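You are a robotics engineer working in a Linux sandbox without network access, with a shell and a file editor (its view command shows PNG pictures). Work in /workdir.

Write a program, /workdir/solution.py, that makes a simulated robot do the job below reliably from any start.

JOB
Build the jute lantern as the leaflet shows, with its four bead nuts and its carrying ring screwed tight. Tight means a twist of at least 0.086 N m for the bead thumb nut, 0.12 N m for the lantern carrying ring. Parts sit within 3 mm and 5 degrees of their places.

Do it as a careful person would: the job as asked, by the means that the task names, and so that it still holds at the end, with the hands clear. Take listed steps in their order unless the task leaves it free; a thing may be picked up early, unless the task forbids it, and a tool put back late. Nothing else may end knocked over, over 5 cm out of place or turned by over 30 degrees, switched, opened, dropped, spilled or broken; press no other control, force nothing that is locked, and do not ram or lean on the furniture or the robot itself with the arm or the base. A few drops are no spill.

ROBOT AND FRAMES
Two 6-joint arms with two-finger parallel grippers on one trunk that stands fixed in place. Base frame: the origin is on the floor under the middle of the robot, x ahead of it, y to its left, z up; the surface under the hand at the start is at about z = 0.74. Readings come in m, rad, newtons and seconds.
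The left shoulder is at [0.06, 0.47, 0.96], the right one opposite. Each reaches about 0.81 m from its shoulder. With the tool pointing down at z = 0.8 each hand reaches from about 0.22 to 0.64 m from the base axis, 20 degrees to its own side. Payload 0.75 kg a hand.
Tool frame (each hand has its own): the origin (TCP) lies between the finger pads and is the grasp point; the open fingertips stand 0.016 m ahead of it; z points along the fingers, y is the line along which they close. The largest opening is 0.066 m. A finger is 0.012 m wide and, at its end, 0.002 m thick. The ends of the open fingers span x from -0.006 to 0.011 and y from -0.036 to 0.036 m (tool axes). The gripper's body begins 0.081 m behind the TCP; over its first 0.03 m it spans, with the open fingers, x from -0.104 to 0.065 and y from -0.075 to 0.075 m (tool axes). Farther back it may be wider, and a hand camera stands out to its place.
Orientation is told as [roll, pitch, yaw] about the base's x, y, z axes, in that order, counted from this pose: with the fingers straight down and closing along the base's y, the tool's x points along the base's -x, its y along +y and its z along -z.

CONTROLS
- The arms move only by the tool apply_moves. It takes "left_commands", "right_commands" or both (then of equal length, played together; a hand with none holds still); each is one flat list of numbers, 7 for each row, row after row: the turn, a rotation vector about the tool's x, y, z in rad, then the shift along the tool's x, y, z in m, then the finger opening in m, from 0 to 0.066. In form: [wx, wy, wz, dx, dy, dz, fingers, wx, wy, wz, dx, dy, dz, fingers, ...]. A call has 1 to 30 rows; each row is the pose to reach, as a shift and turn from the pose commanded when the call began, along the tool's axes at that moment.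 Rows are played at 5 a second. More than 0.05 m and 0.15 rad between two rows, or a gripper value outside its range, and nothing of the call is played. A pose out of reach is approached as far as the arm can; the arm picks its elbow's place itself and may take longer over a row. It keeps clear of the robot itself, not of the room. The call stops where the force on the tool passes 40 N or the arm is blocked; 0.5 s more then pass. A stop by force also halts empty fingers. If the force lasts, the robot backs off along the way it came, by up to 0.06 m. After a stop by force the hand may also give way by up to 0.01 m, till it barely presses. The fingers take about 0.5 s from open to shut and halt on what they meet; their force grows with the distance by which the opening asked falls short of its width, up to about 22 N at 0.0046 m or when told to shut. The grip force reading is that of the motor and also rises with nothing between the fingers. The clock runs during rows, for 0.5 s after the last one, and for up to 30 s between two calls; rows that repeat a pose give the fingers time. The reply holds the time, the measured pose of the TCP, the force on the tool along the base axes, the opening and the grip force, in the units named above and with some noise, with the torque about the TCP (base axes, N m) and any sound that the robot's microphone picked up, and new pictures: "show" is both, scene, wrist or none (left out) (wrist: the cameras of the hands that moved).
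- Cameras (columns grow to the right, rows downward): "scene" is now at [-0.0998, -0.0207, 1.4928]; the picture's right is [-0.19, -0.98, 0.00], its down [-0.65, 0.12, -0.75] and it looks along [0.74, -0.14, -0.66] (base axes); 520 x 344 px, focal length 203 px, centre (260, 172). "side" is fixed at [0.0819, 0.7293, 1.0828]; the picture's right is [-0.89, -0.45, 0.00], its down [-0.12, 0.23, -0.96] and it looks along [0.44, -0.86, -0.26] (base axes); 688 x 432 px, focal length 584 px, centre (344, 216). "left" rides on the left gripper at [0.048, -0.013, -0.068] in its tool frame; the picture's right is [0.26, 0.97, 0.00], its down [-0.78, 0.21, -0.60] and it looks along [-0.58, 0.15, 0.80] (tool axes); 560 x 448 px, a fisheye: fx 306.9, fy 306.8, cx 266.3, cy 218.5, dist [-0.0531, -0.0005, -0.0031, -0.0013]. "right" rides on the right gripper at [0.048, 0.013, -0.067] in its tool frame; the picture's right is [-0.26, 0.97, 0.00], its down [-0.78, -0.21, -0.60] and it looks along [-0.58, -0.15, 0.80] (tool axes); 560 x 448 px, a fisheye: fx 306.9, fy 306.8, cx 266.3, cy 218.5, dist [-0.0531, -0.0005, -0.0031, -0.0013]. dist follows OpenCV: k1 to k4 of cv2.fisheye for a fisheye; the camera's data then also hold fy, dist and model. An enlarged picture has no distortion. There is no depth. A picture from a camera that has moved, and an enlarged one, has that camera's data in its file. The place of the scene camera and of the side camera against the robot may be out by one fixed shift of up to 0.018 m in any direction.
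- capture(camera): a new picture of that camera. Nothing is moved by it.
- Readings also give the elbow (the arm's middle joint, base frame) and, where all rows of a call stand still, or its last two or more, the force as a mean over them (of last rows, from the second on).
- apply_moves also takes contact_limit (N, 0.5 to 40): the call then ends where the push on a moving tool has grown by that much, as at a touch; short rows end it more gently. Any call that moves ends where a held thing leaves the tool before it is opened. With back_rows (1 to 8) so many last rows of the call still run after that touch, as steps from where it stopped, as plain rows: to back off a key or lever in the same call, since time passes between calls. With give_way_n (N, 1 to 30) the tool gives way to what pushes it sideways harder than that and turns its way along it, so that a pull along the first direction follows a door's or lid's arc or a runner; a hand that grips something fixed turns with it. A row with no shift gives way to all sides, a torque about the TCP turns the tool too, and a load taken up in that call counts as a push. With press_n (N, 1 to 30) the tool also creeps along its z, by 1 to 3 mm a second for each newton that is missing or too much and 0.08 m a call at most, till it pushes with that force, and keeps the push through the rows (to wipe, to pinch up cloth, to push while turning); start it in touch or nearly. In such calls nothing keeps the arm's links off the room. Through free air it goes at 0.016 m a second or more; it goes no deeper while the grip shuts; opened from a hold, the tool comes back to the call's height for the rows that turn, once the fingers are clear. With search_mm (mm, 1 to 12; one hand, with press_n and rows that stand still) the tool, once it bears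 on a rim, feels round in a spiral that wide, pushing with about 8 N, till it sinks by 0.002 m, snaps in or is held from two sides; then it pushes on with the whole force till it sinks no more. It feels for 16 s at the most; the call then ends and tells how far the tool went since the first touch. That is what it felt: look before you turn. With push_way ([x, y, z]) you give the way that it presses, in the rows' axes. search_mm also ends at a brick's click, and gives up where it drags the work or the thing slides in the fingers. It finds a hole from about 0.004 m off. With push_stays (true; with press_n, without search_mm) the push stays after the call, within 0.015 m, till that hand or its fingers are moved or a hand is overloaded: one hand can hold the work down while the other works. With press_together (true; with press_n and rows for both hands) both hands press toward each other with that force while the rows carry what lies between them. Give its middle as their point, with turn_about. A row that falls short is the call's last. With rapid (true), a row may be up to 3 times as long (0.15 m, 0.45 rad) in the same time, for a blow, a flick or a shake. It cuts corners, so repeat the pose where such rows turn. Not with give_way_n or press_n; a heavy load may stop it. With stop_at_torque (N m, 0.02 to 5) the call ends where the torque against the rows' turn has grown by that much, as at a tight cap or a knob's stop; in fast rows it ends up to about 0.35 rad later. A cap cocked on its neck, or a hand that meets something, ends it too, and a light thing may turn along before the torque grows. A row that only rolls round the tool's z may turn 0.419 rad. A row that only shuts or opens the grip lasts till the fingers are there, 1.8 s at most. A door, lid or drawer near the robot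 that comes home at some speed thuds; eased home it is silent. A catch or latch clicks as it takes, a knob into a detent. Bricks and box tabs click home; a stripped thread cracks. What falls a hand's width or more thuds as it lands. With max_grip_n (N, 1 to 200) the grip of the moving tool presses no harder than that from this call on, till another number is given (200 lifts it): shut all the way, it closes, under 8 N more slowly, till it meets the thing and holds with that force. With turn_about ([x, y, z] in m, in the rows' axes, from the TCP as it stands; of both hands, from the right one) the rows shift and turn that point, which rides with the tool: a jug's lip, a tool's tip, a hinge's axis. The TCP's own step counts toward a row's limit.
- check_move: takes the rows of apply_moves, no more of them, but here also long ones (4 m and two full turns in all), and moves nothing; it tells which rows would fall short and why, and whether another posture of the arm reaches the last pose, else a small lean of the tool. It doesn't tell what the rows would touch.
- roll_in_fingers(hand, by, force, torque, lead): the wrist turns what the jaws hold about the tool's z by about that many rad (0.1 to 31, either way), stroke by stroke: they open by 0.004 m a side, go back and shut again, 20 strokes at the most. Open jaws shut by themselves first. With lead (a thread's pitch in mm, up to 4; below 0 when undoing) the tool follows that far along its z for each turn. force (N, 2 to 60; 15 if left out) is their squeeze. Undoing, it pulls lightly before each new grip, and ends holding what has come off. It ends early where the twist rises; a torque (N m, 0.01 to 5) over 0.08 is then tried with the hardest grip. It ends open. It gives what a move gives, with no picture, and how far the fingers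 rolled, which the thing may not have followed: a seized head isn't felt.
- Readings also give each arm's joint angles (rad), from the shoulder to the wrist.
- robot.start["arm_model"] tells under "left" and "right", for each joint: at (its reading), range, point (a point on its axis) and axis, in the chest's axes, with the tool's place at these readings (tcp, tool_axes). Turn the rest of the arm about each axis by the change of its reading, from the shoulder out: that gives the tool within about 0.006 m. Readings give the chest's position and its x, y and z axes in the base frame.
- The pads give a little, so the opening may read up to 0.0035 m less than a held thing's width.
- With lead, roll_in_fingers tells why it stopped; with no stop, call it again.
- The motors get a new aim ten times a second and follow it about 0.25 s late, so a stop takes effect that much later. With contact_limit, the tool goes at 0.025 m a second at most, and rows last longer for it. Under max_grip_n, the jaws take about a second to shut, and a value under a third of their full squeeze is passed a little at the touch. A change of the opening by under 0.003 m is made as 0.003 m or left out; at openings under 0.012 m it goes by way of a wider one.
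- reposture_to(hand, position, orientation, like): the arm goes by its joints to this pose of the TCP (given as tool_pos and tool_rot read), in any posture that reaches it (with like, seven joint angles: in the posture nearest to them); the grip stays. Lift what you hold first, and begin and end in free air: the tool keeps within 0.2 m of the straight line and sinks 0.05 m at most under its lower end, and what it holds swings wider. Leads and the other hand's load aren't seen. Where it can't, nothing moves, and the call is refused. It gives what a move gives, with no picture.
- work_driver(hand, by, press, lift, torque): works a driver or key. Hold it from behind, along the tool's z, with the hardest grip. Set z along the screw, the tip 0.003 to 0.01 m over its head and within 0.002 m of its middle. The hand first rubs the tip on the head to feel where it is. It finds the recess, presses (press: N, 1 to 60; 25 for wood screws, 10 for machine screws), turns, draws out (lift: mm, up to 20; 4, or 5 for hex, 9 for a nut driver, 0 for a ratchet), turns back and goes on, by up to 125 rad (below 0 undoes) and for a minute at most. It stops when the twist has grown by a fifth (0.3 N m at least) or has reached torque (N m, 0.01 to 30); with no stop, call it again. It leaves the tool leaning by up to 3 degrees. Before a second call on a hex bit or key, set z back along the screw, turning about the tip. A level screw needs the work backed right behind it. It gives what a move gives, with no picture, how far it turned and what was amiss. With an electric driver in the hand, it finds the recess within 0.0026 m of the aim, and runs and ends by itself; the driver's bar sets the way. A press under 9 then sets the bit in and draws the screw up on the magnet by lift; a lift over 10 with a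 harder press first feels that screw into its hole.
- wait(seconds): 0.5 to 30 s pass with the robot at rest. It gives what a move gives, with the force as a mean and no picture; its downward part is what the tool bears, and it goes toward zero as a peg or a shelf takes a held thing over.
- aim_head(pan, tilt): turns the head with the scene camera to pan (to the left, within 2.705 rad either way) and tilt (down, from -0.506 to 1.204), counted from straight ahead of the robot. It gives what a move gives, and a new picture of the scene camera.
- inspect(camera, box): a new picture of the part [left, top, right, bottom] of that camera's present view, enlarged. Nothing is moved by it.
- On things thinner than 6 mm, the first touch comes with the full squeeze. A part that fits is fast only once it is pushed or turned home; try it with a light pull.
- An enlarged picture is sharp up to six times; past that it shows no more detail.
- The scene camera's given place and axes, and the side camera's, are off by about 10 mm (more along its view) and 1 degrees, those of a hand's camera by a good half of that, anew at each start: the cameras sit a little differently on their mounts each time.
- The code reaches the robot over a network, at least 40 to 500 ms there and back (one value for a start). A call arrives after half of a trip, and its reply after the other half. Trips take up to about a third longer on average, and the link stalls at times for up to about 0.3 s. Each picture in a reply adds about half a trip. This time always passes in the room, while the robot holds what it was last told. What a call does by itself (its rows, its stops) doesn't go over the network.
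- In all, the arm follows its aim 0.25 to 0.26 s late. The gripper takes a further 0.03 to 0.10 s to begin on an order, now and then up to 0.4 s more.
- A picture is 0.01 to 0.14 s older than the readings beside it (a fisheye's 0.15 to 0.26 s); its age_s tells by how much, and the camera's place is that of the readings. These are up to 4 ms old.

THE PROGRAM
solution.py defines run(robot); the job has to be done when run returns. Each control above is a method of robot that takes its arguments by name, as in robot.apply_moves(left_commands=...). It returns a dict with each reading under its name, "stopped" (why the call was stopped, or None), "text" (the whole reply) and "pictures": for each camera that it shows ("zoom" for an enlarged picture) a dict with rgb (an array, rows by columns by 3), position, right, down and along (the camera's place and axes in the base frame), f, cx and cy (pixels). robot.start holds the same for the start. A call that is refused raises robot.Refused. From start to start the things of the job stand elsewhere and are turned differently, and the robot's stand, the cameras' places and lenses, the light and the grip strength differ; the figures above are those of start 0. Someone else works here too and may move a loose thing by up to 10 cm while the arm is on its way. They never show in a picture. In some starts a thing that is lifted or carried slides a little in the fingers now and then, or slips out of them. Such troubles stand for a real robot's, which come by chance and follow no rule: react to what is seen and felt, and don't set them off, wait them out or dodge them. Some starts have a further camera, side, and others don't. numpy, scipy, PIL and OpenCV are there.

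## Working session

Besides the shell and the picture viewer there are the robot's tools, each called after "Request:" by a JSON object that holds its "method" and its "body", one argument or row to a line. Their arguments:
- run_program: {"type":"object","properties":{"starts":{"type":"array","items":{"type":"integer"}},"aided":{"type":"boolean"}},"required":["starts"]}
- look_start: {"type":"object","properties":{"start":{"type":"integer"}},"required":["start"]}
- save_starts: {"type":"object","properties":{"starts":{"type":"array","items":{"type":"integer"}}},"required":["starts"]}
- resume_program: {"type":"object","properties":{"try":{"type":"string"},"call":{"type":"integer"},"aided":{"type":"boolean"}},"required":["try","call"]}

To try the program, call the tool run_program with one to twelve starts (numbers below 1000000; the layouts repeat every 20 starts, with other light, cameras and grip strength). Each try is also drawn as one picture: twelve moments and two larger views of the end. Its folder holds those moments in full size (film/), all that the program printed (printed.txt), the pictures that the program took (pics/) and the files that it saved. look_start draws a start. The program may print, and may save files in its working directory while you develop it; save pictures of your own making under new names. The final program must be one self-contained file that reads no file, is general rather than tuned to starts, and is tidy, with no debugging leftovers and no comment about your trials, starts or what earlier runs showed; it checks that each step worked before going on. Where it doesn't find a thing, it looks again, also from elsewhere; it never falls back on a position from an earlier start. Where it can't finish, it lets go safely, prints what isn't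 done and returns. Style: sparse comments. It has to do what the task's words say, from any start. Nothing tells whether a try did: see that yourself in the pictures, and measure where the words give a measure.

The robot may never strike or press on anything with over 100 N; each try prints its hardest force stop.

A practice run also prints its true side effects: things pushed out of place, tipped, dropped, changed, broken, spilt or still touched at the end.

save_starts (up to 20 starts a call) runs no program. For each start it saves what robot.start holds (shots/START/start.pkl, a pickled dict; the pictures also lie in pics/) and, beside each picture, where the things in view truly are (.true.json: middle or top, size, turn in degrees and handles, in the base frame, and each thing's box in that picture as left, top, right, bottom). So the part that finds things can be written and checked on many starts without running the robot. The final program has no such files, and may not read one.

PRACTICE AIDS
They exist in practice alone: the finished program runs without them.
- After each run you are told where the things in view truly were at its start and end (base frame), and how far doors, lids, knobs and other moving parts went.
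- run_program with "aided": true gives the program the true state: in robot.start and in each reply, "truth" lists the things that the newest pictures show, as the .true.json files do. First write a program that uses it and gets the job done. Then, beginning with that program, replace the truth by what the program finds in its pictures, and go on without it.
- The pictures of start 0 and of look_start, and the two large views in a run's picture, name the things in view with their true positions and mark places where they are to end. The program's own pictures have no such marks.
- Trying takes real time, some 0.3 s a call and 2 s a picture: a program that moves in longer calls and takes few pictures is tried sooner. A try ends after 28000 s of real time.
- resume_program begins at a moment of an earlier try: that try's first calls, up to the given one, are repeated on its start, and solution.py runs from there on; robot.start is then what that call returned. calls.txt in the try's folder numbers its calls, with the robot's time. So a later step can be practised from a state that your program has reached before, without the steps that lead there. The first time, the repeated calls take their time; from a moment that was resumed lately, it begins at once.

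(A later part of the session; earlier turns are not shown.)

Request:
{"method": "run_program", "body": {
  "starts": [100,101,103,105,106,107,109,110,113,115,118,119]
}}

```text
start 100: the program ran to its end; ended at 3352 s after 2102 calls; force stops 0; side effects: none; picture: runs/021_start100/film.png
truly, at the start (base frame, m): brass candle socket middle [0.438, 0.308, 0.758], turned 70.0 degrees; battery candle middle [0.337, -0.33, 0.777], turned -174.0 degrees; grooved lantern post middle [0.375, 0.155, 0.802], turned 90.0 degrees; grooved lantern post middle [0.375, 0.09, 0.802], turned 180.0 degrees; grooved lantern post middle [0.375, -0.18, 0.802], turned 90.0 degrees; grooved lantern post middle [0.375, -0.245, 0.802], turned 180.0 degrees; rosette panel middle [0.485, 0.29, 0.8], turned -90.0 degrees; rosette panel middle [0.585, -0.38, 0.8], turned -90.0 degrees; lattice panel middle [0.485, -0.38, 0.8], turned -90.0 degrees; lattice panel middle [0.585, 0.29, 0.8], turned -90.0 degrees; lantern top plate middle [0.54, 0.145, 0.761], turned -90.0 degrees; lantern roof middle [0.54, -0.235, 0.787], turned -90.0 degrees; bead thumb nut middle [0.337, -0.248, 0.756], turned 143.0 degrees; bead thumb nut middle [0.323, 0.111, 0.756], turned 65.0 degrees; bead thumb nut middle [0.307, -0.171, 0.752], turned 49.0 degrees; bead thumb nut middle [0.339, -0.104, 0.756], turned 103.0 degrees
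truly, at the end (base frame, m): brass candle socket middle [0.506, -0.043, 0.77], turned -33.0 degrees; battery candle middle [0.507, -0.043, 0.793], turned 66.0 degrees; grooved lantern post middle [0.46, 0.003, 0.814], turned -91.0 degrees; grooved lantern post middle [0.552, 0.002, 0.814], turned 179.0 degrees; grooved lantern post middle [0.459, -0.089, 0.814], turned -1.0 degrees; grooved lantern post middle [0.551, -0.091, 0.814], turned 89.0 degrees; rosette panel middle [0.46, -0.042, 0.816], turned 90.0 degrees; rosette panel middle [0.552, -0.043, 0.816], turned -91.0 degrees; lattice panel middle [0.506, -0.089, 0.816], turned 179.0 degrees; lattice panel middle [0.507, 0.002, 0.816], turned -1.0 degrees; lantern top plate middle [0.506, -0.044, 0.871], turned -90.0 degrees; lantern roof middle [0.506, -0.044, 0.906], turned -91.0 degrees; bead thumb nut middle [0.46, 0.003, 0.882], turned 10.0 degrees; bead thumb nut middle [0.551, -0.091, 0.882], turned 18.0 degrees; bead thumb nut middle [0.552, 0.001, 0.882], turned -132.0 degrees; bead thumb nut middle [0.459, -0.089, 0.882], turned 61.0 degrees
The lantern is built.
calls 2102 robot s 3351.1 cpu 230 MB 261

start 101: the program ran to its end; ended at 1127 s after 697 calls; force stops 0; side effects: none; picture: runs/021_start101/film.png
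truly, at the start (base frame, m): brass candle socket middle [0.478, 0.235, 0.758], turned -5.0 degrees; battery candle middle [0.479, -0.422, 0.777], turned 36.0 degrees; grooved lantern post middle [0.425, 0.155, 0.802], turned 90.0 degrees; grooved lantern post middle [0.425, 0.09, 0.802], turned 180.0 degrees; grooved lantern post middle [0.425, -0.18, 0.802], turned 90.0 degrees; grooved lantern post middle [0.425, -0.245, 0.802], turned 180.0 degrees; rosette panel middle [0.535, 0.29, 0.8], turned -90.0 degrees; rosette panel middle [0.635, -0.38, 0.8], turned -90.0 degrees; lattice panel middle [0.535, -0.38, 0.8], turned -90.0 degrees; lattice panel middle [0.635, 0.29, 0.8], turned -90.0 degrees; lantern top plate middle [0.59, 0.145, 0.761], turned -90.0 degrees; lantern roof middle [0.579, -0.22, 0.787], turned -73.0 degrees; bead thumb nut middle [0.356, 0.261, 0.752], turned 158.0 degrees; bead thumb nut middle [0.368, -0.042, 0.756], turned -43.0 degrees; bead thumb nut middle [0.38, 0.18, 0.756], turned 96.0 degrees; bead thumb nut middle [0.347, -0.162, 0.75], turned -97.0 degrees
truly, at the end (base frame, m): brass candle socket middle [0.556, -0.045, 0.77], turned -104.0 degrees; battery candle middle [0.555, -0.044, 0.793], turned 28.0 degrees; grooved lantern post middle [0.602, 0.0, 0.814], turned 180.0 degrees; grooved lantern post middle [0.509, 0.001, 0.814], turned -91.0 degrees; grooved lantern post middle [0.509, -0.091, 0.814], turned -1.0 degrees; grooved lantern post middle [0.601, -0.092, 0.814], turned 89.0 degrees; rosette panel middle [0.601, -0.046, 0.816], turned -91.0 degrees; rosette panel middle [0.635, -0.38, 0.8], turned -90.0 degrees; lattice panel middle [0.535, -0.38, 0.8], turned -90.0 degrees; lattice panel middle [0.635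, 0.29, 0.8], turned -90.0 degrees; lantern top plate middle [0.59, 0.145, 0.761], turned -90.0 degrees; lantern roof middle [0.579, -0.22, 0.787], turned -73.0 degrees; bead thumb nut middle [0.356, 0.261, 0.752], turned 158.0 degrees; bead thumb nut middle [0.368, -0.042, 0.756], turned -43.0 degrees; bead thumb nut middle [0.38, 0.18, 0.756], turned 96.0 degrees; bead thumb nut middle [0.347, -0.162, 0.75], turned -97.0 degrees
Not done: the grip missed the panel. Still to fit: 4 x panel, 1 x plate, 1 x roof, 4 x nut, 1 x ring
calls 697 robot s 1127.2 cpu 153 MB 261

start 103: the program ran to its end; ended at 3753 s after 2464 calls; force stops 0; side effects: ln ring is still touched; picture: runs/021_start103/film.png
truly, at the start (base frame, m): brass candle socket middle [0.36, 0.078, 0.758], turned -38.0 degrees; battery candle middle [0.348, -0.482, 0.777], turned -112.0 degrees; grooved lantern post middle [0.375, 0.005, 0.802], turned 90.0 degrees; grooved lantern post middle [0.375, -0.06, 0.802], turned -180.0 degrees; grooved lantern post middle [0.375, -0.33, 0.802], turned 90.0 degrees; grooved lantern post middle [0.375, -0.395, 0.802], turned -180.0 degrees; rosette panel middle [0.485, 0.14, 0.8], turned -90.0 degrees; rosette panel middle [0.585, -0.53, 0.8], turned -90.0 degrees; lattice panel middle [0.485, -0.53, 0.8], turned -90.0 degrees; lattice panel middle [0.585, 0.14, 0.8], turned -90.0 degrees; lantern top plate middle [0.54, -0.005, 0.761], turned -90.0 degrees; lantern roof middle [0.544, -0.368, 0.787], turned -109.0 degrees; bead thumb nut middle [0.372, -0.277, 0.756], turned -65.0 degrees; bead thumb nut middle [0.34, -0.331, 0.756], turned -97.0 degrees; bead thumb nut middle [0.319, -0.079, 0.756], turned 161.0 degrees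; bead thumb nut middle [0.433, -0.415, 0.756], turned -87.0 degrees
truly, at the end (base frame, m): brass candle socket middle [0.506, -0.194, 0.77], turned 78.0 degrees; battery candle middle [0.507, -0.193, 0.793], turned 105.0 degrees; grooved lantern post middle [0.46, -0.24, 0.814], turned -1.0 degrees; grooved lantern post middle [0.46, -0.148, 0.814], turned -91.0 degrees; grooved lantern post middle [0.552, -0.149, 0.814], turned 180.0 degrees; rosette panel middle [0.46, -0.193, 0.816], turned -90.0 degrees; rosette panel middle [0.552, -0.194, 0.816], turned 90.0 degrees; lattice panel middle [0.507, -0.148, 0.816], turned -1.0 degrees; lattice panel middle [0.506, -0.24, 0.816], turned 179.0 degrees; lantern top plate middle [0.506, -0.194, 0.871], turned 179.0 degrees; lantern roof middle [0.507, -0.194, 0.906], turned -91.0 degrees; bead thumb nut middle [0.46, -0.148, 0.882], turned 36.0 degrees; bead thumb nut middle [0.459, -0.24, 0.882], turned 123.0 degrees; bead thumb nut middle [0.552, -0.149, 0.882], turned 35.0 degrees; bead thumb nut middle [0.551, -0.241, 0.882], turned 102.0 degrees; lantern carrying ring middle [0.507, -0.194, 0.981], turned 44.0 degrees
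y", line 2414, in play
    if STATE['t']>3750 or STATE['t']-STEP0[0]>1100: raise RuntimeError('time')
                                                    ^^^^^^^^^^^^^^^^^^^^^^^^^^
RuntimeError: time

calls 2464 robot s 3752.8 cpu 310 MB 246

start 105: the program ran to its end; ended at 2957 s after 2134 calls; force stops 0; side effects: ln nut0 is still touched; picture: runs/021_start105/film.png
truly, at the start (base frame, m): brass candle socket middle [0.413, 0.119, 0.758], turned 77.0 degrees; battery candle middle [0.543, -0.468, 0.777], turned 28.0 degrees; grooved lantern post middle [0.375, 0.055, 0.802], turned 90.0 degrees; grooved lantern post middle [0.375, -0.01, 0.802], turned 180.0 degrees; grooved lantern post middle [0.375, -0.28, 0.802], turned 90.0 degrees; grooved lantern post middle [0.375, -0.345, 0.802], turned 180.0 degrees; rosette panel middle [0.485, 0.19, 0.8], turned -90.0 degrees; rosette panel middle [0.585, -0.48, 0.8], turned -90.0 degrees; lattice panel middle [0.485, -0.48, 0.8], turned -90.0 degrees; lattice panel middle [0.585, 0.19, 0.8], turned -90.0 degrees; lantern top plate middle [0.54, 0.045, 0.761], turned -90.0 degrees; lantern roof middle [0.517, -0.345, 0.787], turned 178.0 degrees; bead thumb nut middle [0.297, -0.189, 0.75], turned 93.0 degrees; bead thumb nut middle [0.336, 0.062, 0.756], turned -29.0 degrees; bead thumb nut middle [0.316, -0.349, 0.756], turned 149.0 degrees; bead thumb nut middle [0.417, -0.29, 0.756], turned 39.0 degrees
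truly, at the end (base frame, m): brass candle socket middle [0.507, -0.144, 0.77], turned 0.0 degrees; battery candle middle [0.507, -0.144, 0.793], turned 117.0 degrees; grooved lantern post middle [0.46, -0.189, 0.814], turned 0.0 degrees; grooved lantern post middle [0.461, -0.097, 0.814], turned -90.0 degrees; grooved lantern post middle [0.552, -0.098, 0.814], turned 180.0 degrees; grooved lantern post middle [0.552, -0.19, 0.814], turned 90.0 degrees; rosette panel middle [0.46, -0.143, 0.816], turned -89.0 degrees; rosette panel middle [0.553, -0.144, 0.816], turned 90.0 degrees; lattice panel middle [0.506, -0.097, 0.816], turned 0.0 degrees; lattice panel middle [0.507, -0.189, 0.816], turned 179.0 degrees; lantern top plate middle [0.507, -0.143, 0.871], turned 0.0 degrees; lantern roof middle [0.518, -0.344, 0.787], turned 178.0 degrees; bead thumb nut middle [0.272, -0.455, 1.097], turned 95.0 degrees; bead thumb nut middle [0.461, -0.098, 0.882], turned -137.0 degrees; bead thumb nut middle [0.553, -0.19, 0.882], turned -79.0 degrees; bead thumb nut middle [0.553, -0.098, 0.882], turned -102.0 degrees
Not done: the nut does not go in. Still to fit: 1 x roof, 1 x nut, 1 x ring
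calls 2134 robot s 2956.9 cpu 273 MB 248

start 106: the program ran to its end; ended at 3752 s after 1931 calls; force stops 0; side effects: none; picture: runs/021_start106/film.png
truly, at the start (base frame, m): brass candle socket middle [0.406, 0.264, 0.758], turned 32.0 degrees; battery candle middle [0.626, -0.409, 0.777], turned 117.0 degrees; grooved lantern post middle [0.375, 0.105, 0.802], turned 90.0 degrees; grooved lantern post middle [0.375, 0.04, 0.802], turned 180.0 degrees; grooved lantern post middle [0.375, -0.23, 0.802], turned 90.0 degrees; grooved lantern post middle [0.375, -0.295, 0.802], turned 180.0 degrees; rosette panel middle [0.485, 0.24, 0.8], turned -90.0 degrees; rosette panel middle [0.585, -0.43, 0.8], turned -90.0 degrees; lattice panel middle [0.485, -0.43, 0.8], turned -90.0 degrees; lattice panel middle [0.585, 0.24, 0.8], turned -90.0 degrees; lantern top plate middle [0.54, 0.095, 0.761], turned -90.0 degrees; lantern roof middle [0.54, -0.285, 0.787], turned -90.0 degrees; bead thumb nut middle [0.423, 0.127, 0.756], turned -133.0 degrees; bead thumb nut middle [0.334, -0.296, 0.756], turned 72.0 degrees; bead thumb nut middle [0.297, -0.063, 0.75], turned 100.0 degrees; bead thumb nut middle [0.33, -0.21, 0.756], turned -51.0 degrees
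truly, at the end (base frame, m): brass candle socket middle [0.506, -0.094, 0.77], turned 72.0 degrees; battery candle middle [0.506, -0.093, 0.793], turned 28.0 degrees; grooved lantern post middle [0.46, -0.14, 0.814], turned 0.0 degrees; grooved lantern post middle [0.46, -0.048, 0.814], turned -90.0 degrees; grooved lantern post middle [0.552, -0.049, 0.814], turned 180.0 degrees; grooved lantern post middle [0.551, -0.141, 0.814], turned 90.0 degrees; rosette panel middle [0.46, -0.094, 0.816], turned -90.0 degrees; rosette panel middle [0.551, -0.094, 0.816], turned -90.0 degrees; lattice panel middle [0.506, -0.048, 0.816], turned 180.0 degrees; lattice panel middle [0.506, -0.14, 0.816], turned 179.0 degrees; lantern top plate middle [0.506, -0.095, 0.871], turned -91.0 degrees; lantern roof middle [0.54, -0.284, 0.787], turned -90.0 degrees; bead thumb nut middle [0.46, -0.049, 0.882], turned -173.0 degrees; bead thumb nut middle [0.552, -0.141, 0.882], turned -7.0 degrees; bead thumb nut middle [0.46, -0.141, 0.885], turned 97.0 degrees; bead thumb nut middle [0.552, -0.049, 0.882], turned -164.0 degrees
y", line 2414, in play
    if STATE['t']>3750 or STATE['t']-STEP0[0]>1100: raise RuntimeError('time')
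                                                    ^^^^^^^^^^^^^^^^^^^^^^^^^^
RuntimeError: time

calls 1931 robot s 3751.7 cpu 241 MB 239

start 107: the program ran to its end; ended at 3341 s after 1849 calls; force stops 0; side effects: none; picture: runs/021_start107/film.png
truly, at the start (base frame, m): brass candle socket middle [0.532, 0.187, 0.758], turned 162.0 degrees; battery candle middle [0.654, -0.466, 0.773], turned -81.0 degrees; grooved lantern post middle [0.375, 0.005, 0.802], turned 90.0 degrees; grooved lantern post middle [0.375, -0.06, 0.802], turned 180.0 degrees; grooved lantern post middle [0.375, -0.33, 0.802], turned 90.0 degrees; grooved lantern post middle [0.375, -0.395, 0.802], turned 180.0 degrees; rosette panel middle [0.485, 0.14, 0.8], turned -90.0 degrees; rosette panel middle [0.585, -0.53, 0.8], turned -90.0 degrees; lattice panel middle [0.485, -0.53, 0.8], turned -90.0 degrees; lattice panel middle [0.585, 0.14, 0.8], turned -90.0 degrees; lantern top plate middle [0.54, -0.005, 0.761], turned -90.0 degrees; lantern roof middle [0.54, -0.385, 0.787], turned -90.0 degrees; bead thumb nut middle [0.453, -0.291, 0.756], turned 126.0 degrees; bead thumb nut middle [0.445, -0.336, 0.756], turned -44.0 degrees; bead thumb nut middle [0.317, -0.257, 0.756], turned 58.0 degrees; bead thumb nut middle [0.336, 0.034, 0.756], turned 64.0 degrees
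truly, at the end (base frame, m): brass candle socket middle [0.506, -0.194, 0.77], turned -157.0 degrees; battery candle middle [0.507, -0.194, 0.793], turned 46.0 degrees; grooved lantern post middle [0.459, -0.24, 0.814], turned -1.0 degrees; grooved lantern post middle [0.46, -0.148, 0.814], turned -90.0 degrees; grooved lantern post middle [0.552, -0.149, 0.814], turned 179.0 degrees; grooved lantern post middle [0.551, -0.241, 0.814], turned 89.0 degrees; rosette panel middle [0.459, -0.194, 0.816], turned -90.0 degrees; rosette panel middle [0.552, -0.195, 0.816], turned 89.0 degrees; lattice panel middle [0.507, -0.148, 0.816], turned -1.0 degrees; lattice panel middle [0.505, -0.24, 0.816], turned 179.0 degrees; lantern top plate middle [0.505, -0.194, 0.871], turned -91.0 degrees; lantern roof middle [0.541, -0.384, 0.787], turned -90.0 degrees; bead thumb nut middle [0.46, -0.148, 0.882], turned 55.0 degrees; bead thumb nut middle [0.536, -0.313, 0.756], turned -42.0 degrees; bead thumb nut middle [0.552, -0.149, 0.882], turned 171.0 degrees; bead thumb nut middle [0.551, -0.241, 0.882], turned -15.0 degrees
Not done: no hand can bring the nut to its place. Still to fit: 1 x roof, 1 x nut, 1 x ring
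calls 1849 robot s 3341.2 cpu 274 MB 272

start 109: the program ran to its end; ended at 3757 s after 1765 calls; force stops 0; side effects: none; picture: runs/021_start109/film.png
truly, at the start (base frame, m): brass candle socket middle [0.411, 0.255, 0.756], turned 133.0 degrees; battery candle middle [0.375, -0.405, 0.777], turned 113.0 degrees; grooved lantern post middle [0.375, 0.055, 0.802], turned 90.0 degrees; grooved lantern post middle [0.375, -0.01, 0.802], turned -180.0 degrees; grooved lantern post middle [0.375, -0.28, 0.802], turned 90.0 degrees; grooved lantern post middle [0.375, -0.345, 0.802], turned -180.0 degrees; rosette panel middle [0.485, 0.19, 0.8], turned -90.0 degrees; rosette panel middle [0.585, -0.48, 0.8], turned -90.0 degrees; lattice panel middle [0.485, -0.48, 0.8], turned -90.0 degrees; lattice panel middle [0.585, 0.19, 0.8], turned -90.0 degrees; lantern top plate middle [0.54, 0.045, 0.761], turned -90.0 degrees; lantern roof middle [0.527, -0.324, 0.787], turned 89.0 degrees; bead thumb nut middle [0.297, 0.056, 0.75], turned 90.0 degrees; bead thumb nut middle [0.328, -0.103, 0.756], turned 16.0 degrees; bead thumb nut middle [0.319, -0.383, 0.756], turned -94.0 degrees; bead thumb nut middle [0.321, -0.482, 0.756], turned 24.0 degrees
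truly, at the end (base frame, m): brass candle socket middle [0.507, -0.144, 0.77], turned -31.0 degrees; battery candle middle [0.507, -0.144, 0.793], turned -60.0 degrees; grooved lantern post middle [0.46, -0.189, 0.814], turned 0.0 degrees; grooved lantern post middle [0.461, -0.097, 0.814], turned -90.0 degrees; grooved lantern post middle [0.553, -0.098, 0.814], turned 180.0 degrees; grooved lantern post middle [0.552, -0.19, 0.814], turned 90.0 degrees; rosette panel middle [0.461, -0.143, 0.816], turned -90.0 degrees; rosette panel middle [0.553, -0.145, 0.816], turned 90.0 degrees; lattice panel middle [0.508, -0.098, 0.816], turned 179.0 degrees; lattice panel middle [0.507, -0.189, 0.816], turned 180.0 degrees; lantern top plate middle [0.507, -0.144, 0.871], turned 0.0 degrees; lantern roof middle [0.507, -0.144, 0.906], turned 91.0 degrees; bead thumb nut middle [0.461, -0.19, 0.882], turned -93.0 degrees; bead thumb nut middle [0.553, -0.098, 0.882], turned -31.0 degrees; bead thumb nut middle [0.461, -0.098, 0.882], turned -75.0 degrees; bead thumb nut middle [0.553, -0.19, 0.882], turned -157.0 degrees
y", line 2414, in play
    if STATE['t']>3750 or STATE['t']-STEP0[0]>1100: raise RuntimeError('time')
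                                                    ^^^^^^^^^^^^^^^^^^^^^^^^^^
RuntimeError: time

calls 1765 robot s 3756.8 cpu 241 MB 251

start 110: the program ran to its end; ended at 3512 s after 2008 calls; force stops 0; side effects: none; picture: runs/021_start110/film.png
truly, at the start (base frame, m): brass candle socket middle [0.304, 0.162, 0.758], turned 35.0 degrees; battery candle middle [0.495, -0.505, 0.777], turned 107.0 degrees; grooved lantern post middle [0.325, 0.005, 0.802], turned 90.0 degrees; grooved lantern post middle [0.325, -0.06, 0.802], turned 180.0 degrees; grooved lantern post middle [0.325, -0.33, 0.802], turned 90.0 degrees; grooved lantern post middle [0.325, -0.395, 0.802], turned 180.0 degrees; rosette panel middle [0.435, 0.14, 0.8], turned -90.0 degrees; rosette panel middle [0.535, -0.53, 0.8], turned -90.0 degrees; lattice panel middle [0.435, -0.53, 0.8], turned -90.0 degrees; lattice panel middle [0.535, 0.14, 0.8], turned -90.0 degrees; lantern top plate middle [0.49, -0.005, 0.761], turned -90.0 degrees; lantern roof middle [0.49, -0.385, 0.787], turned -90.0 degrees; bead thumb nut middle [0.282, -0.054, 0.756], turned 174.0 degrees; bead thumb nut middle [0.376, -0.35, 0.756], turned 25.0 degrees; bead thumb nut middle [0.383, -0.424, 0.756], turned 162.0 degrees; bead thumb nut middle [0.343, -0.447, 0.756], turned 36.0 degrees
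truly, at the end (base frame, m): brass candle socket middle [0.455, -0.195, 0.77], turned 28.0 degrees; battery candle middle [0.455, -0.195, 0.793], turned 25.0 degrees; grooved lantern post middle [0.409, -0.241, 0.814], turned 0.0 degrees; grooved lantern post middle [0.501, -0.241, 0.814], turned 90.0 degrees; grooved lantern post middle [0.501, -0.149, 0.814], turned -180.0 degrees; grooved lantern post middle [0.409, -0.149, 0.814], turned -90.0 degrees; rosette panel middle [0.408, -0.195, 0.816], turned -90.0 degrees; rosette panel middle [0.501, -0.195, 0.816], turned 90.0 degrees; lattice panel middle [0.454, -0.149, 0.816], turned -180.0 degrees; lattice panel middle [0.454, -0.24, 0.816], turned 180.0 degrees; lantern top plate middle [0.455, -0.195, 0.871], turned -180.0 degrees; lantern roof middle [0.455, -0.195, 0.906], turned -180.0 degrees; bead thumb nut middle [0.409, -0.241, 0.882], turned 96.0 degrees; bead thumb nut middle [0.409, -0.149, 0.882], turned 31.0 degrees; bead thumb nut middle [0.501, -0.149, 0.882], turned -33.0 degrees; bead thumb nut middle [0.501, -0.241, 0.882], turned 154.0 degrees
The lantern is built.
calls 2008 robot s 3511.2 cpu 241 MB 250

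start 113: the program ran to its end; ended at 3754 s after 1921 calls; force stops 0; side effects: ln ring is still touched; picture: runs/021_start113/film.png
truly, at the start (base frame, m): brass candle socket middle [0.399, 0.243, 0.758], turned 4.0 degrees; battery candle middle [0.347, -0.555, 0.768], turned 26.0 degrees; grooved lantern post middle [0.375, 0.055, 0.802], turned 90.0 degrees; grooved lantern post middle [0.375, -0.01, 0.802], turned 180.0 degrees; grooved lantern post middle [0.375, -0.28, 0.802], turned 90.0 degrees; grooved lantern post middle [0.375, -0.345, 0.802], turned 180.0 degrees; rosette panel middle [0.485, 0.19, 0.8], turned -90.0 degrees; rosette panel middle [0.585, -0.48, 0.8], turned -90.0 degrees; lattice panel middle [0.485, -0.48, 0.8], turned -90.0 degrees; lattice panel middle [0.585, 0.19, 0.8], turned -90.0 degrees; lantern top plate middle [0.54, 0.045, 0.761], turned -90.0 degrees; lantern roof middle [0.54, -0.335, 0.787], turned -90.0 degrees; bead thumb nut middle [0.296, -0.199, 0.75], turned -96.0 degrees; bead thumb nut middle [0.317, 0.103, 0.756], turned -44.0 degrees; bead thumb nut middle [0.434, -0.31, 0.756], turned 57.0 degrees; bead thumb nut middle [0.34, -0.117, 0.756], turned -88.0 degrees
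truly, at the end (base frame, m): brass candle socket middle [0.506, -0.144, 0.77], turned -58.0 degrees; battery candle middle [0.507, -0.144, 0.793], turned -66.0 degrees; grooved lantern post middle [0.459, -0.19, 0.814], turned -1.0 degrees; grooved lantern post middle [0.46, -0.098, 0.814], turned -91.0 degrees; grooved lantern post middle [0.552, -0.099, 0.814], turned 179.0 degrees; grooved lantern post middle [0.551, -0.191, 0.814], turned 89.0 degrees; rosette panel middle [0.46, -0.143, 0.816], turned -91.0 degrees; rosette panel middle [0.551, -0.146, 0.816], turned 90.0 degrees; lattice panel middle [0.506, -0.098, 0.816], turned -1.0 degrees; lattice panel middle [0.505, -0.19, 0.816], turned 179.0 degrees; lantern top plate middle [0.505, -0.145, 0.871], turned 0.0 degrees; lantern roof middle [0.505, -0.144, 0.906], turned -91.0 degrees; bead thumb nut middle [0.459, -0.19, 0.882], turned -152.0 degrees; bead thumb nut middle [0.46, -0.098, 0.882], turned -170.0 degrees; bead thumb nut middle [0.551, -0.191, 0.882], turned -143.0 degrees; bead thumb nut middle [0.552, -0.099, 0.882], turned 142.0 degrees
y", line 2414, in play
    if STATE['t']>3750 or STATE['t']-STEP0[0]>1100: raise RuntimeError('time')
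                                                    ^^^^^^^^^^^^^^^^^^^^^^^^^^
RuntimeError: time

calls 1921 robot s 3754.2 cpu 237 MB 256

start 115: the program ran to its end; ended at 3753 s after 1811 calls; force stops 0; side effects: ln nut3 is still touched; picture: runs/021_start115/film.png
truly, at the start (base frame, m): brass candle socket middle [0.426, 0.233, 0.758], turned 72.0 degrees; battery candle middle [0.688, -0.343, 0.759], turned 85.0 degrees; grooved lantern post middle [0.375, 0.155, 0.802], turned 90.0 degrees; grooved lantern post middle [0.375, 0.09, 0.802], turned -180.0 degrees; grooved lantern post middle [0.375, -0.18, 0.802], turned 90.0 degrees; grooved lantern post middle [0.375, -0.245, 0.802], turned -180.0 degrees; rosette panel middle [0.485, 0.29, 0.8], turned -90.0 degrees; rosette panel middle [0.585, -0.38, 0.8], turned -90.0 degrees; lattice panel middle [0.485, -0.38, 0.8], turned -90.0 degrees; lattice panel middle [0.585, 0.29, 0.8], turned -90.0 degrees; lantern top plate middle [0.54, 0.145, 0.761], turned -90.0 degrees; lantern roof middle [0.528, -0.211, 0.787], turned -15.0 degrees; bead thumb nut middle [0.319, -0.101, 0.756], turned -73.0 degrees; bead thumb nut middle [0.334, 0.138, 0.756], turned -166.0 degrees; bead thumb nut middle [0.306, -0.172, 0.752], turned -63.0 degrees; bead thumb nut middle [0.33, 0.021, 0.756], turned 30.0 degrees
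truly, at the end (base frame, m): brass candle socket middle [0.506, -0.044, 0.77], turned -66.0 degrees; battery candle middle [0.507, -0.044, 0.793], turned 28.0 degrees; grooved lantern post middle [0.46, 0.002, 0.814], turned -90.0 degrees; grooved lantern post middle [0.552, 0.002, 0.814], turned -180.0 degrees; grooved lantern post middle [0.461, -0.09, 0.814], turned 0.0 degrees; grooved lantern post middle [0.553, -0.09, 0.814], turned 90.0 degrees; rosette panel middle [0.461, -0.045, 0.816], turned -89.0 degrees; rosette panel middle [0.552, -0.044, 0.816], turned -90.0 degrees; lattice panel middle [0.506, -0.089, 0.816], turned -180.0 degrees; lattice panel middle [0.506, 0.001, 0.816], turned 0.0 degrees; lantern top plate middle [0.506, -0.044, 0.871], turned -89.0 degrees; lantern roof middle [0.529, -0.21, 0.787], turned -15.0 degrees; bead thumb nut middle [0.552, -0.09, 0.882], turned -84.0 degrees; bead thumb nut middle [0.46, 0.001, 0.882], turned -123.0 degrees; bead thumb nut middle [0.552, 0.002, 0.882], turned 137.0 degrees; bead thumb nut middle [0.46, -0.091, 0.885], turned -171.0 degrees
y", line 2414, in play
    if STATE['t']>3750 or STATE['t']-STEP0[0]>1100: raise RuntimeError('time')
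                                                    ^^^^^^^^^^^^^^^^^^^^^^^^^^
RuntimeError: time

calls 1811 robot s 3752.4 cpu 397 MB 262

start 118: the program ran to its end; ended at 3522 s after 1888 calls; force stops 0; side effects: none; picture: runs/021_start118/film.png
truly, at the start (base frame, m): brass candle socket middle [0.363, 0.234, 0.758], turned 98.0 degrees; battery candle middle [0.491, -0.483, 0.777], turned 119.0 degrees; grooved lantern post middle [0.325, 0.055, 0.802], turned 90.0 degrees; grooved lantern post middle [0.325, -0.01, 0.802], turned 180.0 degrees; grooved lantern post middle [0.325, -0.28, 0.802], turned 90.0 degrees; grooved lantern post middle [0.325, -0.345, 0.802], turned 180.0 degrees; rosette panel middle [0.435, 0.19, 0.8], turned -90.0 degrees; rosette panel middle [0.535, -0.48, 0.8], turned -90.0 degrees; lattice panel middle [0.435, -0.48, 0.8], turned -90.0 degrees; lattice panel middle [0.535, 0.19, 0.8], turned -90.0 degrees; lantern top plate middle [0.49, 0.045, 0.761], turned -90.0 degrees; lantern roof middle [0.49, -0.335, 0.787], turned -90.0 degrees; bead thumb nut middle [0.312, -0.115, 0.756], turned -170.0 degrees; bead thumb nut middle [0.377, -0.351, 0.756], turned 116.0 degrees; bead thumb nut middle [0.281, -0.446, 0.756], turned -115.0 degrees; bead thumb nut middle [0.274, -0.12, 0.756], turned -15.0 degrees
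truly, at the end (base frame, m): brass candle socket middle [0.455, -0.143, 0.77], turned 127.0 degrees; battery candle middle [0.455, -0.143, 0.793], turned 29.0 degrees; grooved lantern post middle [0.408, -0.19, 0.814], turned 0.0 degrees; grooved lantern post middle [0.409, -0.098, 0.814], turned -90.0 degrees; grooved lantern post middle [0.501, -0.098, 0.814], turned -179.0 degrees; grooved lantern post middle [0.501, -0.19, 0.814], turned 90.0 degrees; rosette panel middle [0.409, -0.143, 0.816], turned -90.0 degrees; rosette panel middle [0.501, -0.145, 0.816], turned -90.0 degrees; lattice panel middle [0.454, -0.098, 0.816], turned 179.0 degrees; lattice panel middle [0.455, -0.189, 0.816], turned 180.0 degrees; lantern top plate middle [0.455, -0.144, 0.871], turned 179.0 degrees; lantern roof middle [0.455, -0.144, 0.906], turned -91.0 degrees; bead thumb nut middle [0.409, -0.19, 0.882], turned 5.0 degrees; bead thumb nut middle [0.501, -0.19, 0.882], turned -47.0 degrees; bead thumb nut middle [0.409, -0.098, 0.882], turned 29.0 degrees; bead thumb nut middle [0.501, -0.098, 0.882], turned 176.0 degrees
The lantern is built.
calls 1888 robot s 3519.8 cpu 248 MB 250

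start 119: the program ran to its end; ended at 3494 s after 1925 calls; force stops 0; side effects: none; picture: runs/021_start119/film.png
truly, at the start (base frame, m): brass candle socket middle [0.39, 0.228, 0.758], turned 98.0 degrees; battery candle middle [0.435, -0.462, 0.777], turned -114.0 degrees; grooved lantern post middle [0.375, 0.055, 0.802], turned 90.0 degrees; grooved lantern post middle [0.375, -0.01, 0.802], turned 180.0 degrees; grooved lantern post middle [0.375, -0.28, 0.802], turned 90.0 degrees; grooved lantern post middle [0.375, -0.345, 0.802], turned 180.0 degrees; rosette panel middle [0.485, 0.19, 0.8], turned -90.0 degrees; rosette panel middle [0.585, -0.48, 0.8], turned -90.0 degrees; lattice panel middle [0.485, -0.48, 0.8], turned -90.0 degrees; lattice panel middle [0.585, 0.19, 0.8], turned -90.0 degrees; lantern top plate middle [0.54, 0.045, 0.761], turned -90.0 degrees; lantern roof middle [0.534, -0.318, 0.787], turned -77.0 degrees; bead thumb nut middle [0.325, -0.171, 0.756], turned -151.0 degrees; bead thumb nut middle [0.332, 0.015, 0.756], turned -4.0 degrees; bead thumb nut middle [0.318, -0.219, 0.756], turned -35.0 degrees; bead thumb nut middle [0.305, -0.037, 0.752], turned -122.0 degrees
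truly, at the end (base frame, m): brass candle socket middle [0.506, -0.144, 0.77], turned 54.0 degrees; battery candle middle [0.507, -0.144, 0.793], turned 155.0 degrees; grooved lantern post middle [0.459, -0.19, 0.814], turned 0.0 degrees; grooved lantern post middle [0.46, -0.098, 0.814], turned -91.0 degrees; grooved lantern post middle [0.552, -0.099, 0.814], turned 179.0 degrees; grooved lantern post middle [0.55, -0.191, 0.814], turned 89.0 degrees; rosette panel middle [0.46, -0.143, 0.816], turned -91.0 degrees; rosette panel middle [0.551, -0.145, 0.816], turned 89.0 degrees; lattice panel middle [0.506, -0.098, 0.816], turned -1.0 degrees; lattice panel middle [0.505, -0.19, 0.816], turned 179.0 degrees; lantern top plate middle [0.506, -0.144, 0.871], turned 0.0 degrees; lantern roof middle [0.506, -0.144, 0.906], turned -92.0 degrees; bead thumb nut middle [0.552, -0.099, 0.882], turned 127.0 degrees; bead thumb nut middle [0.551, -0.191, 0.882], turned 142.0 degrees; bead thumb nut middle [0.46, -0.098, 0.882], turned -9.0 degrees; bead thumb nut middle [0.459, -0.19, 0.882], turned 32.0 degrees
The lantern is built.
calls 1925 robot s 3492.4 cpu 233 MB 249
```

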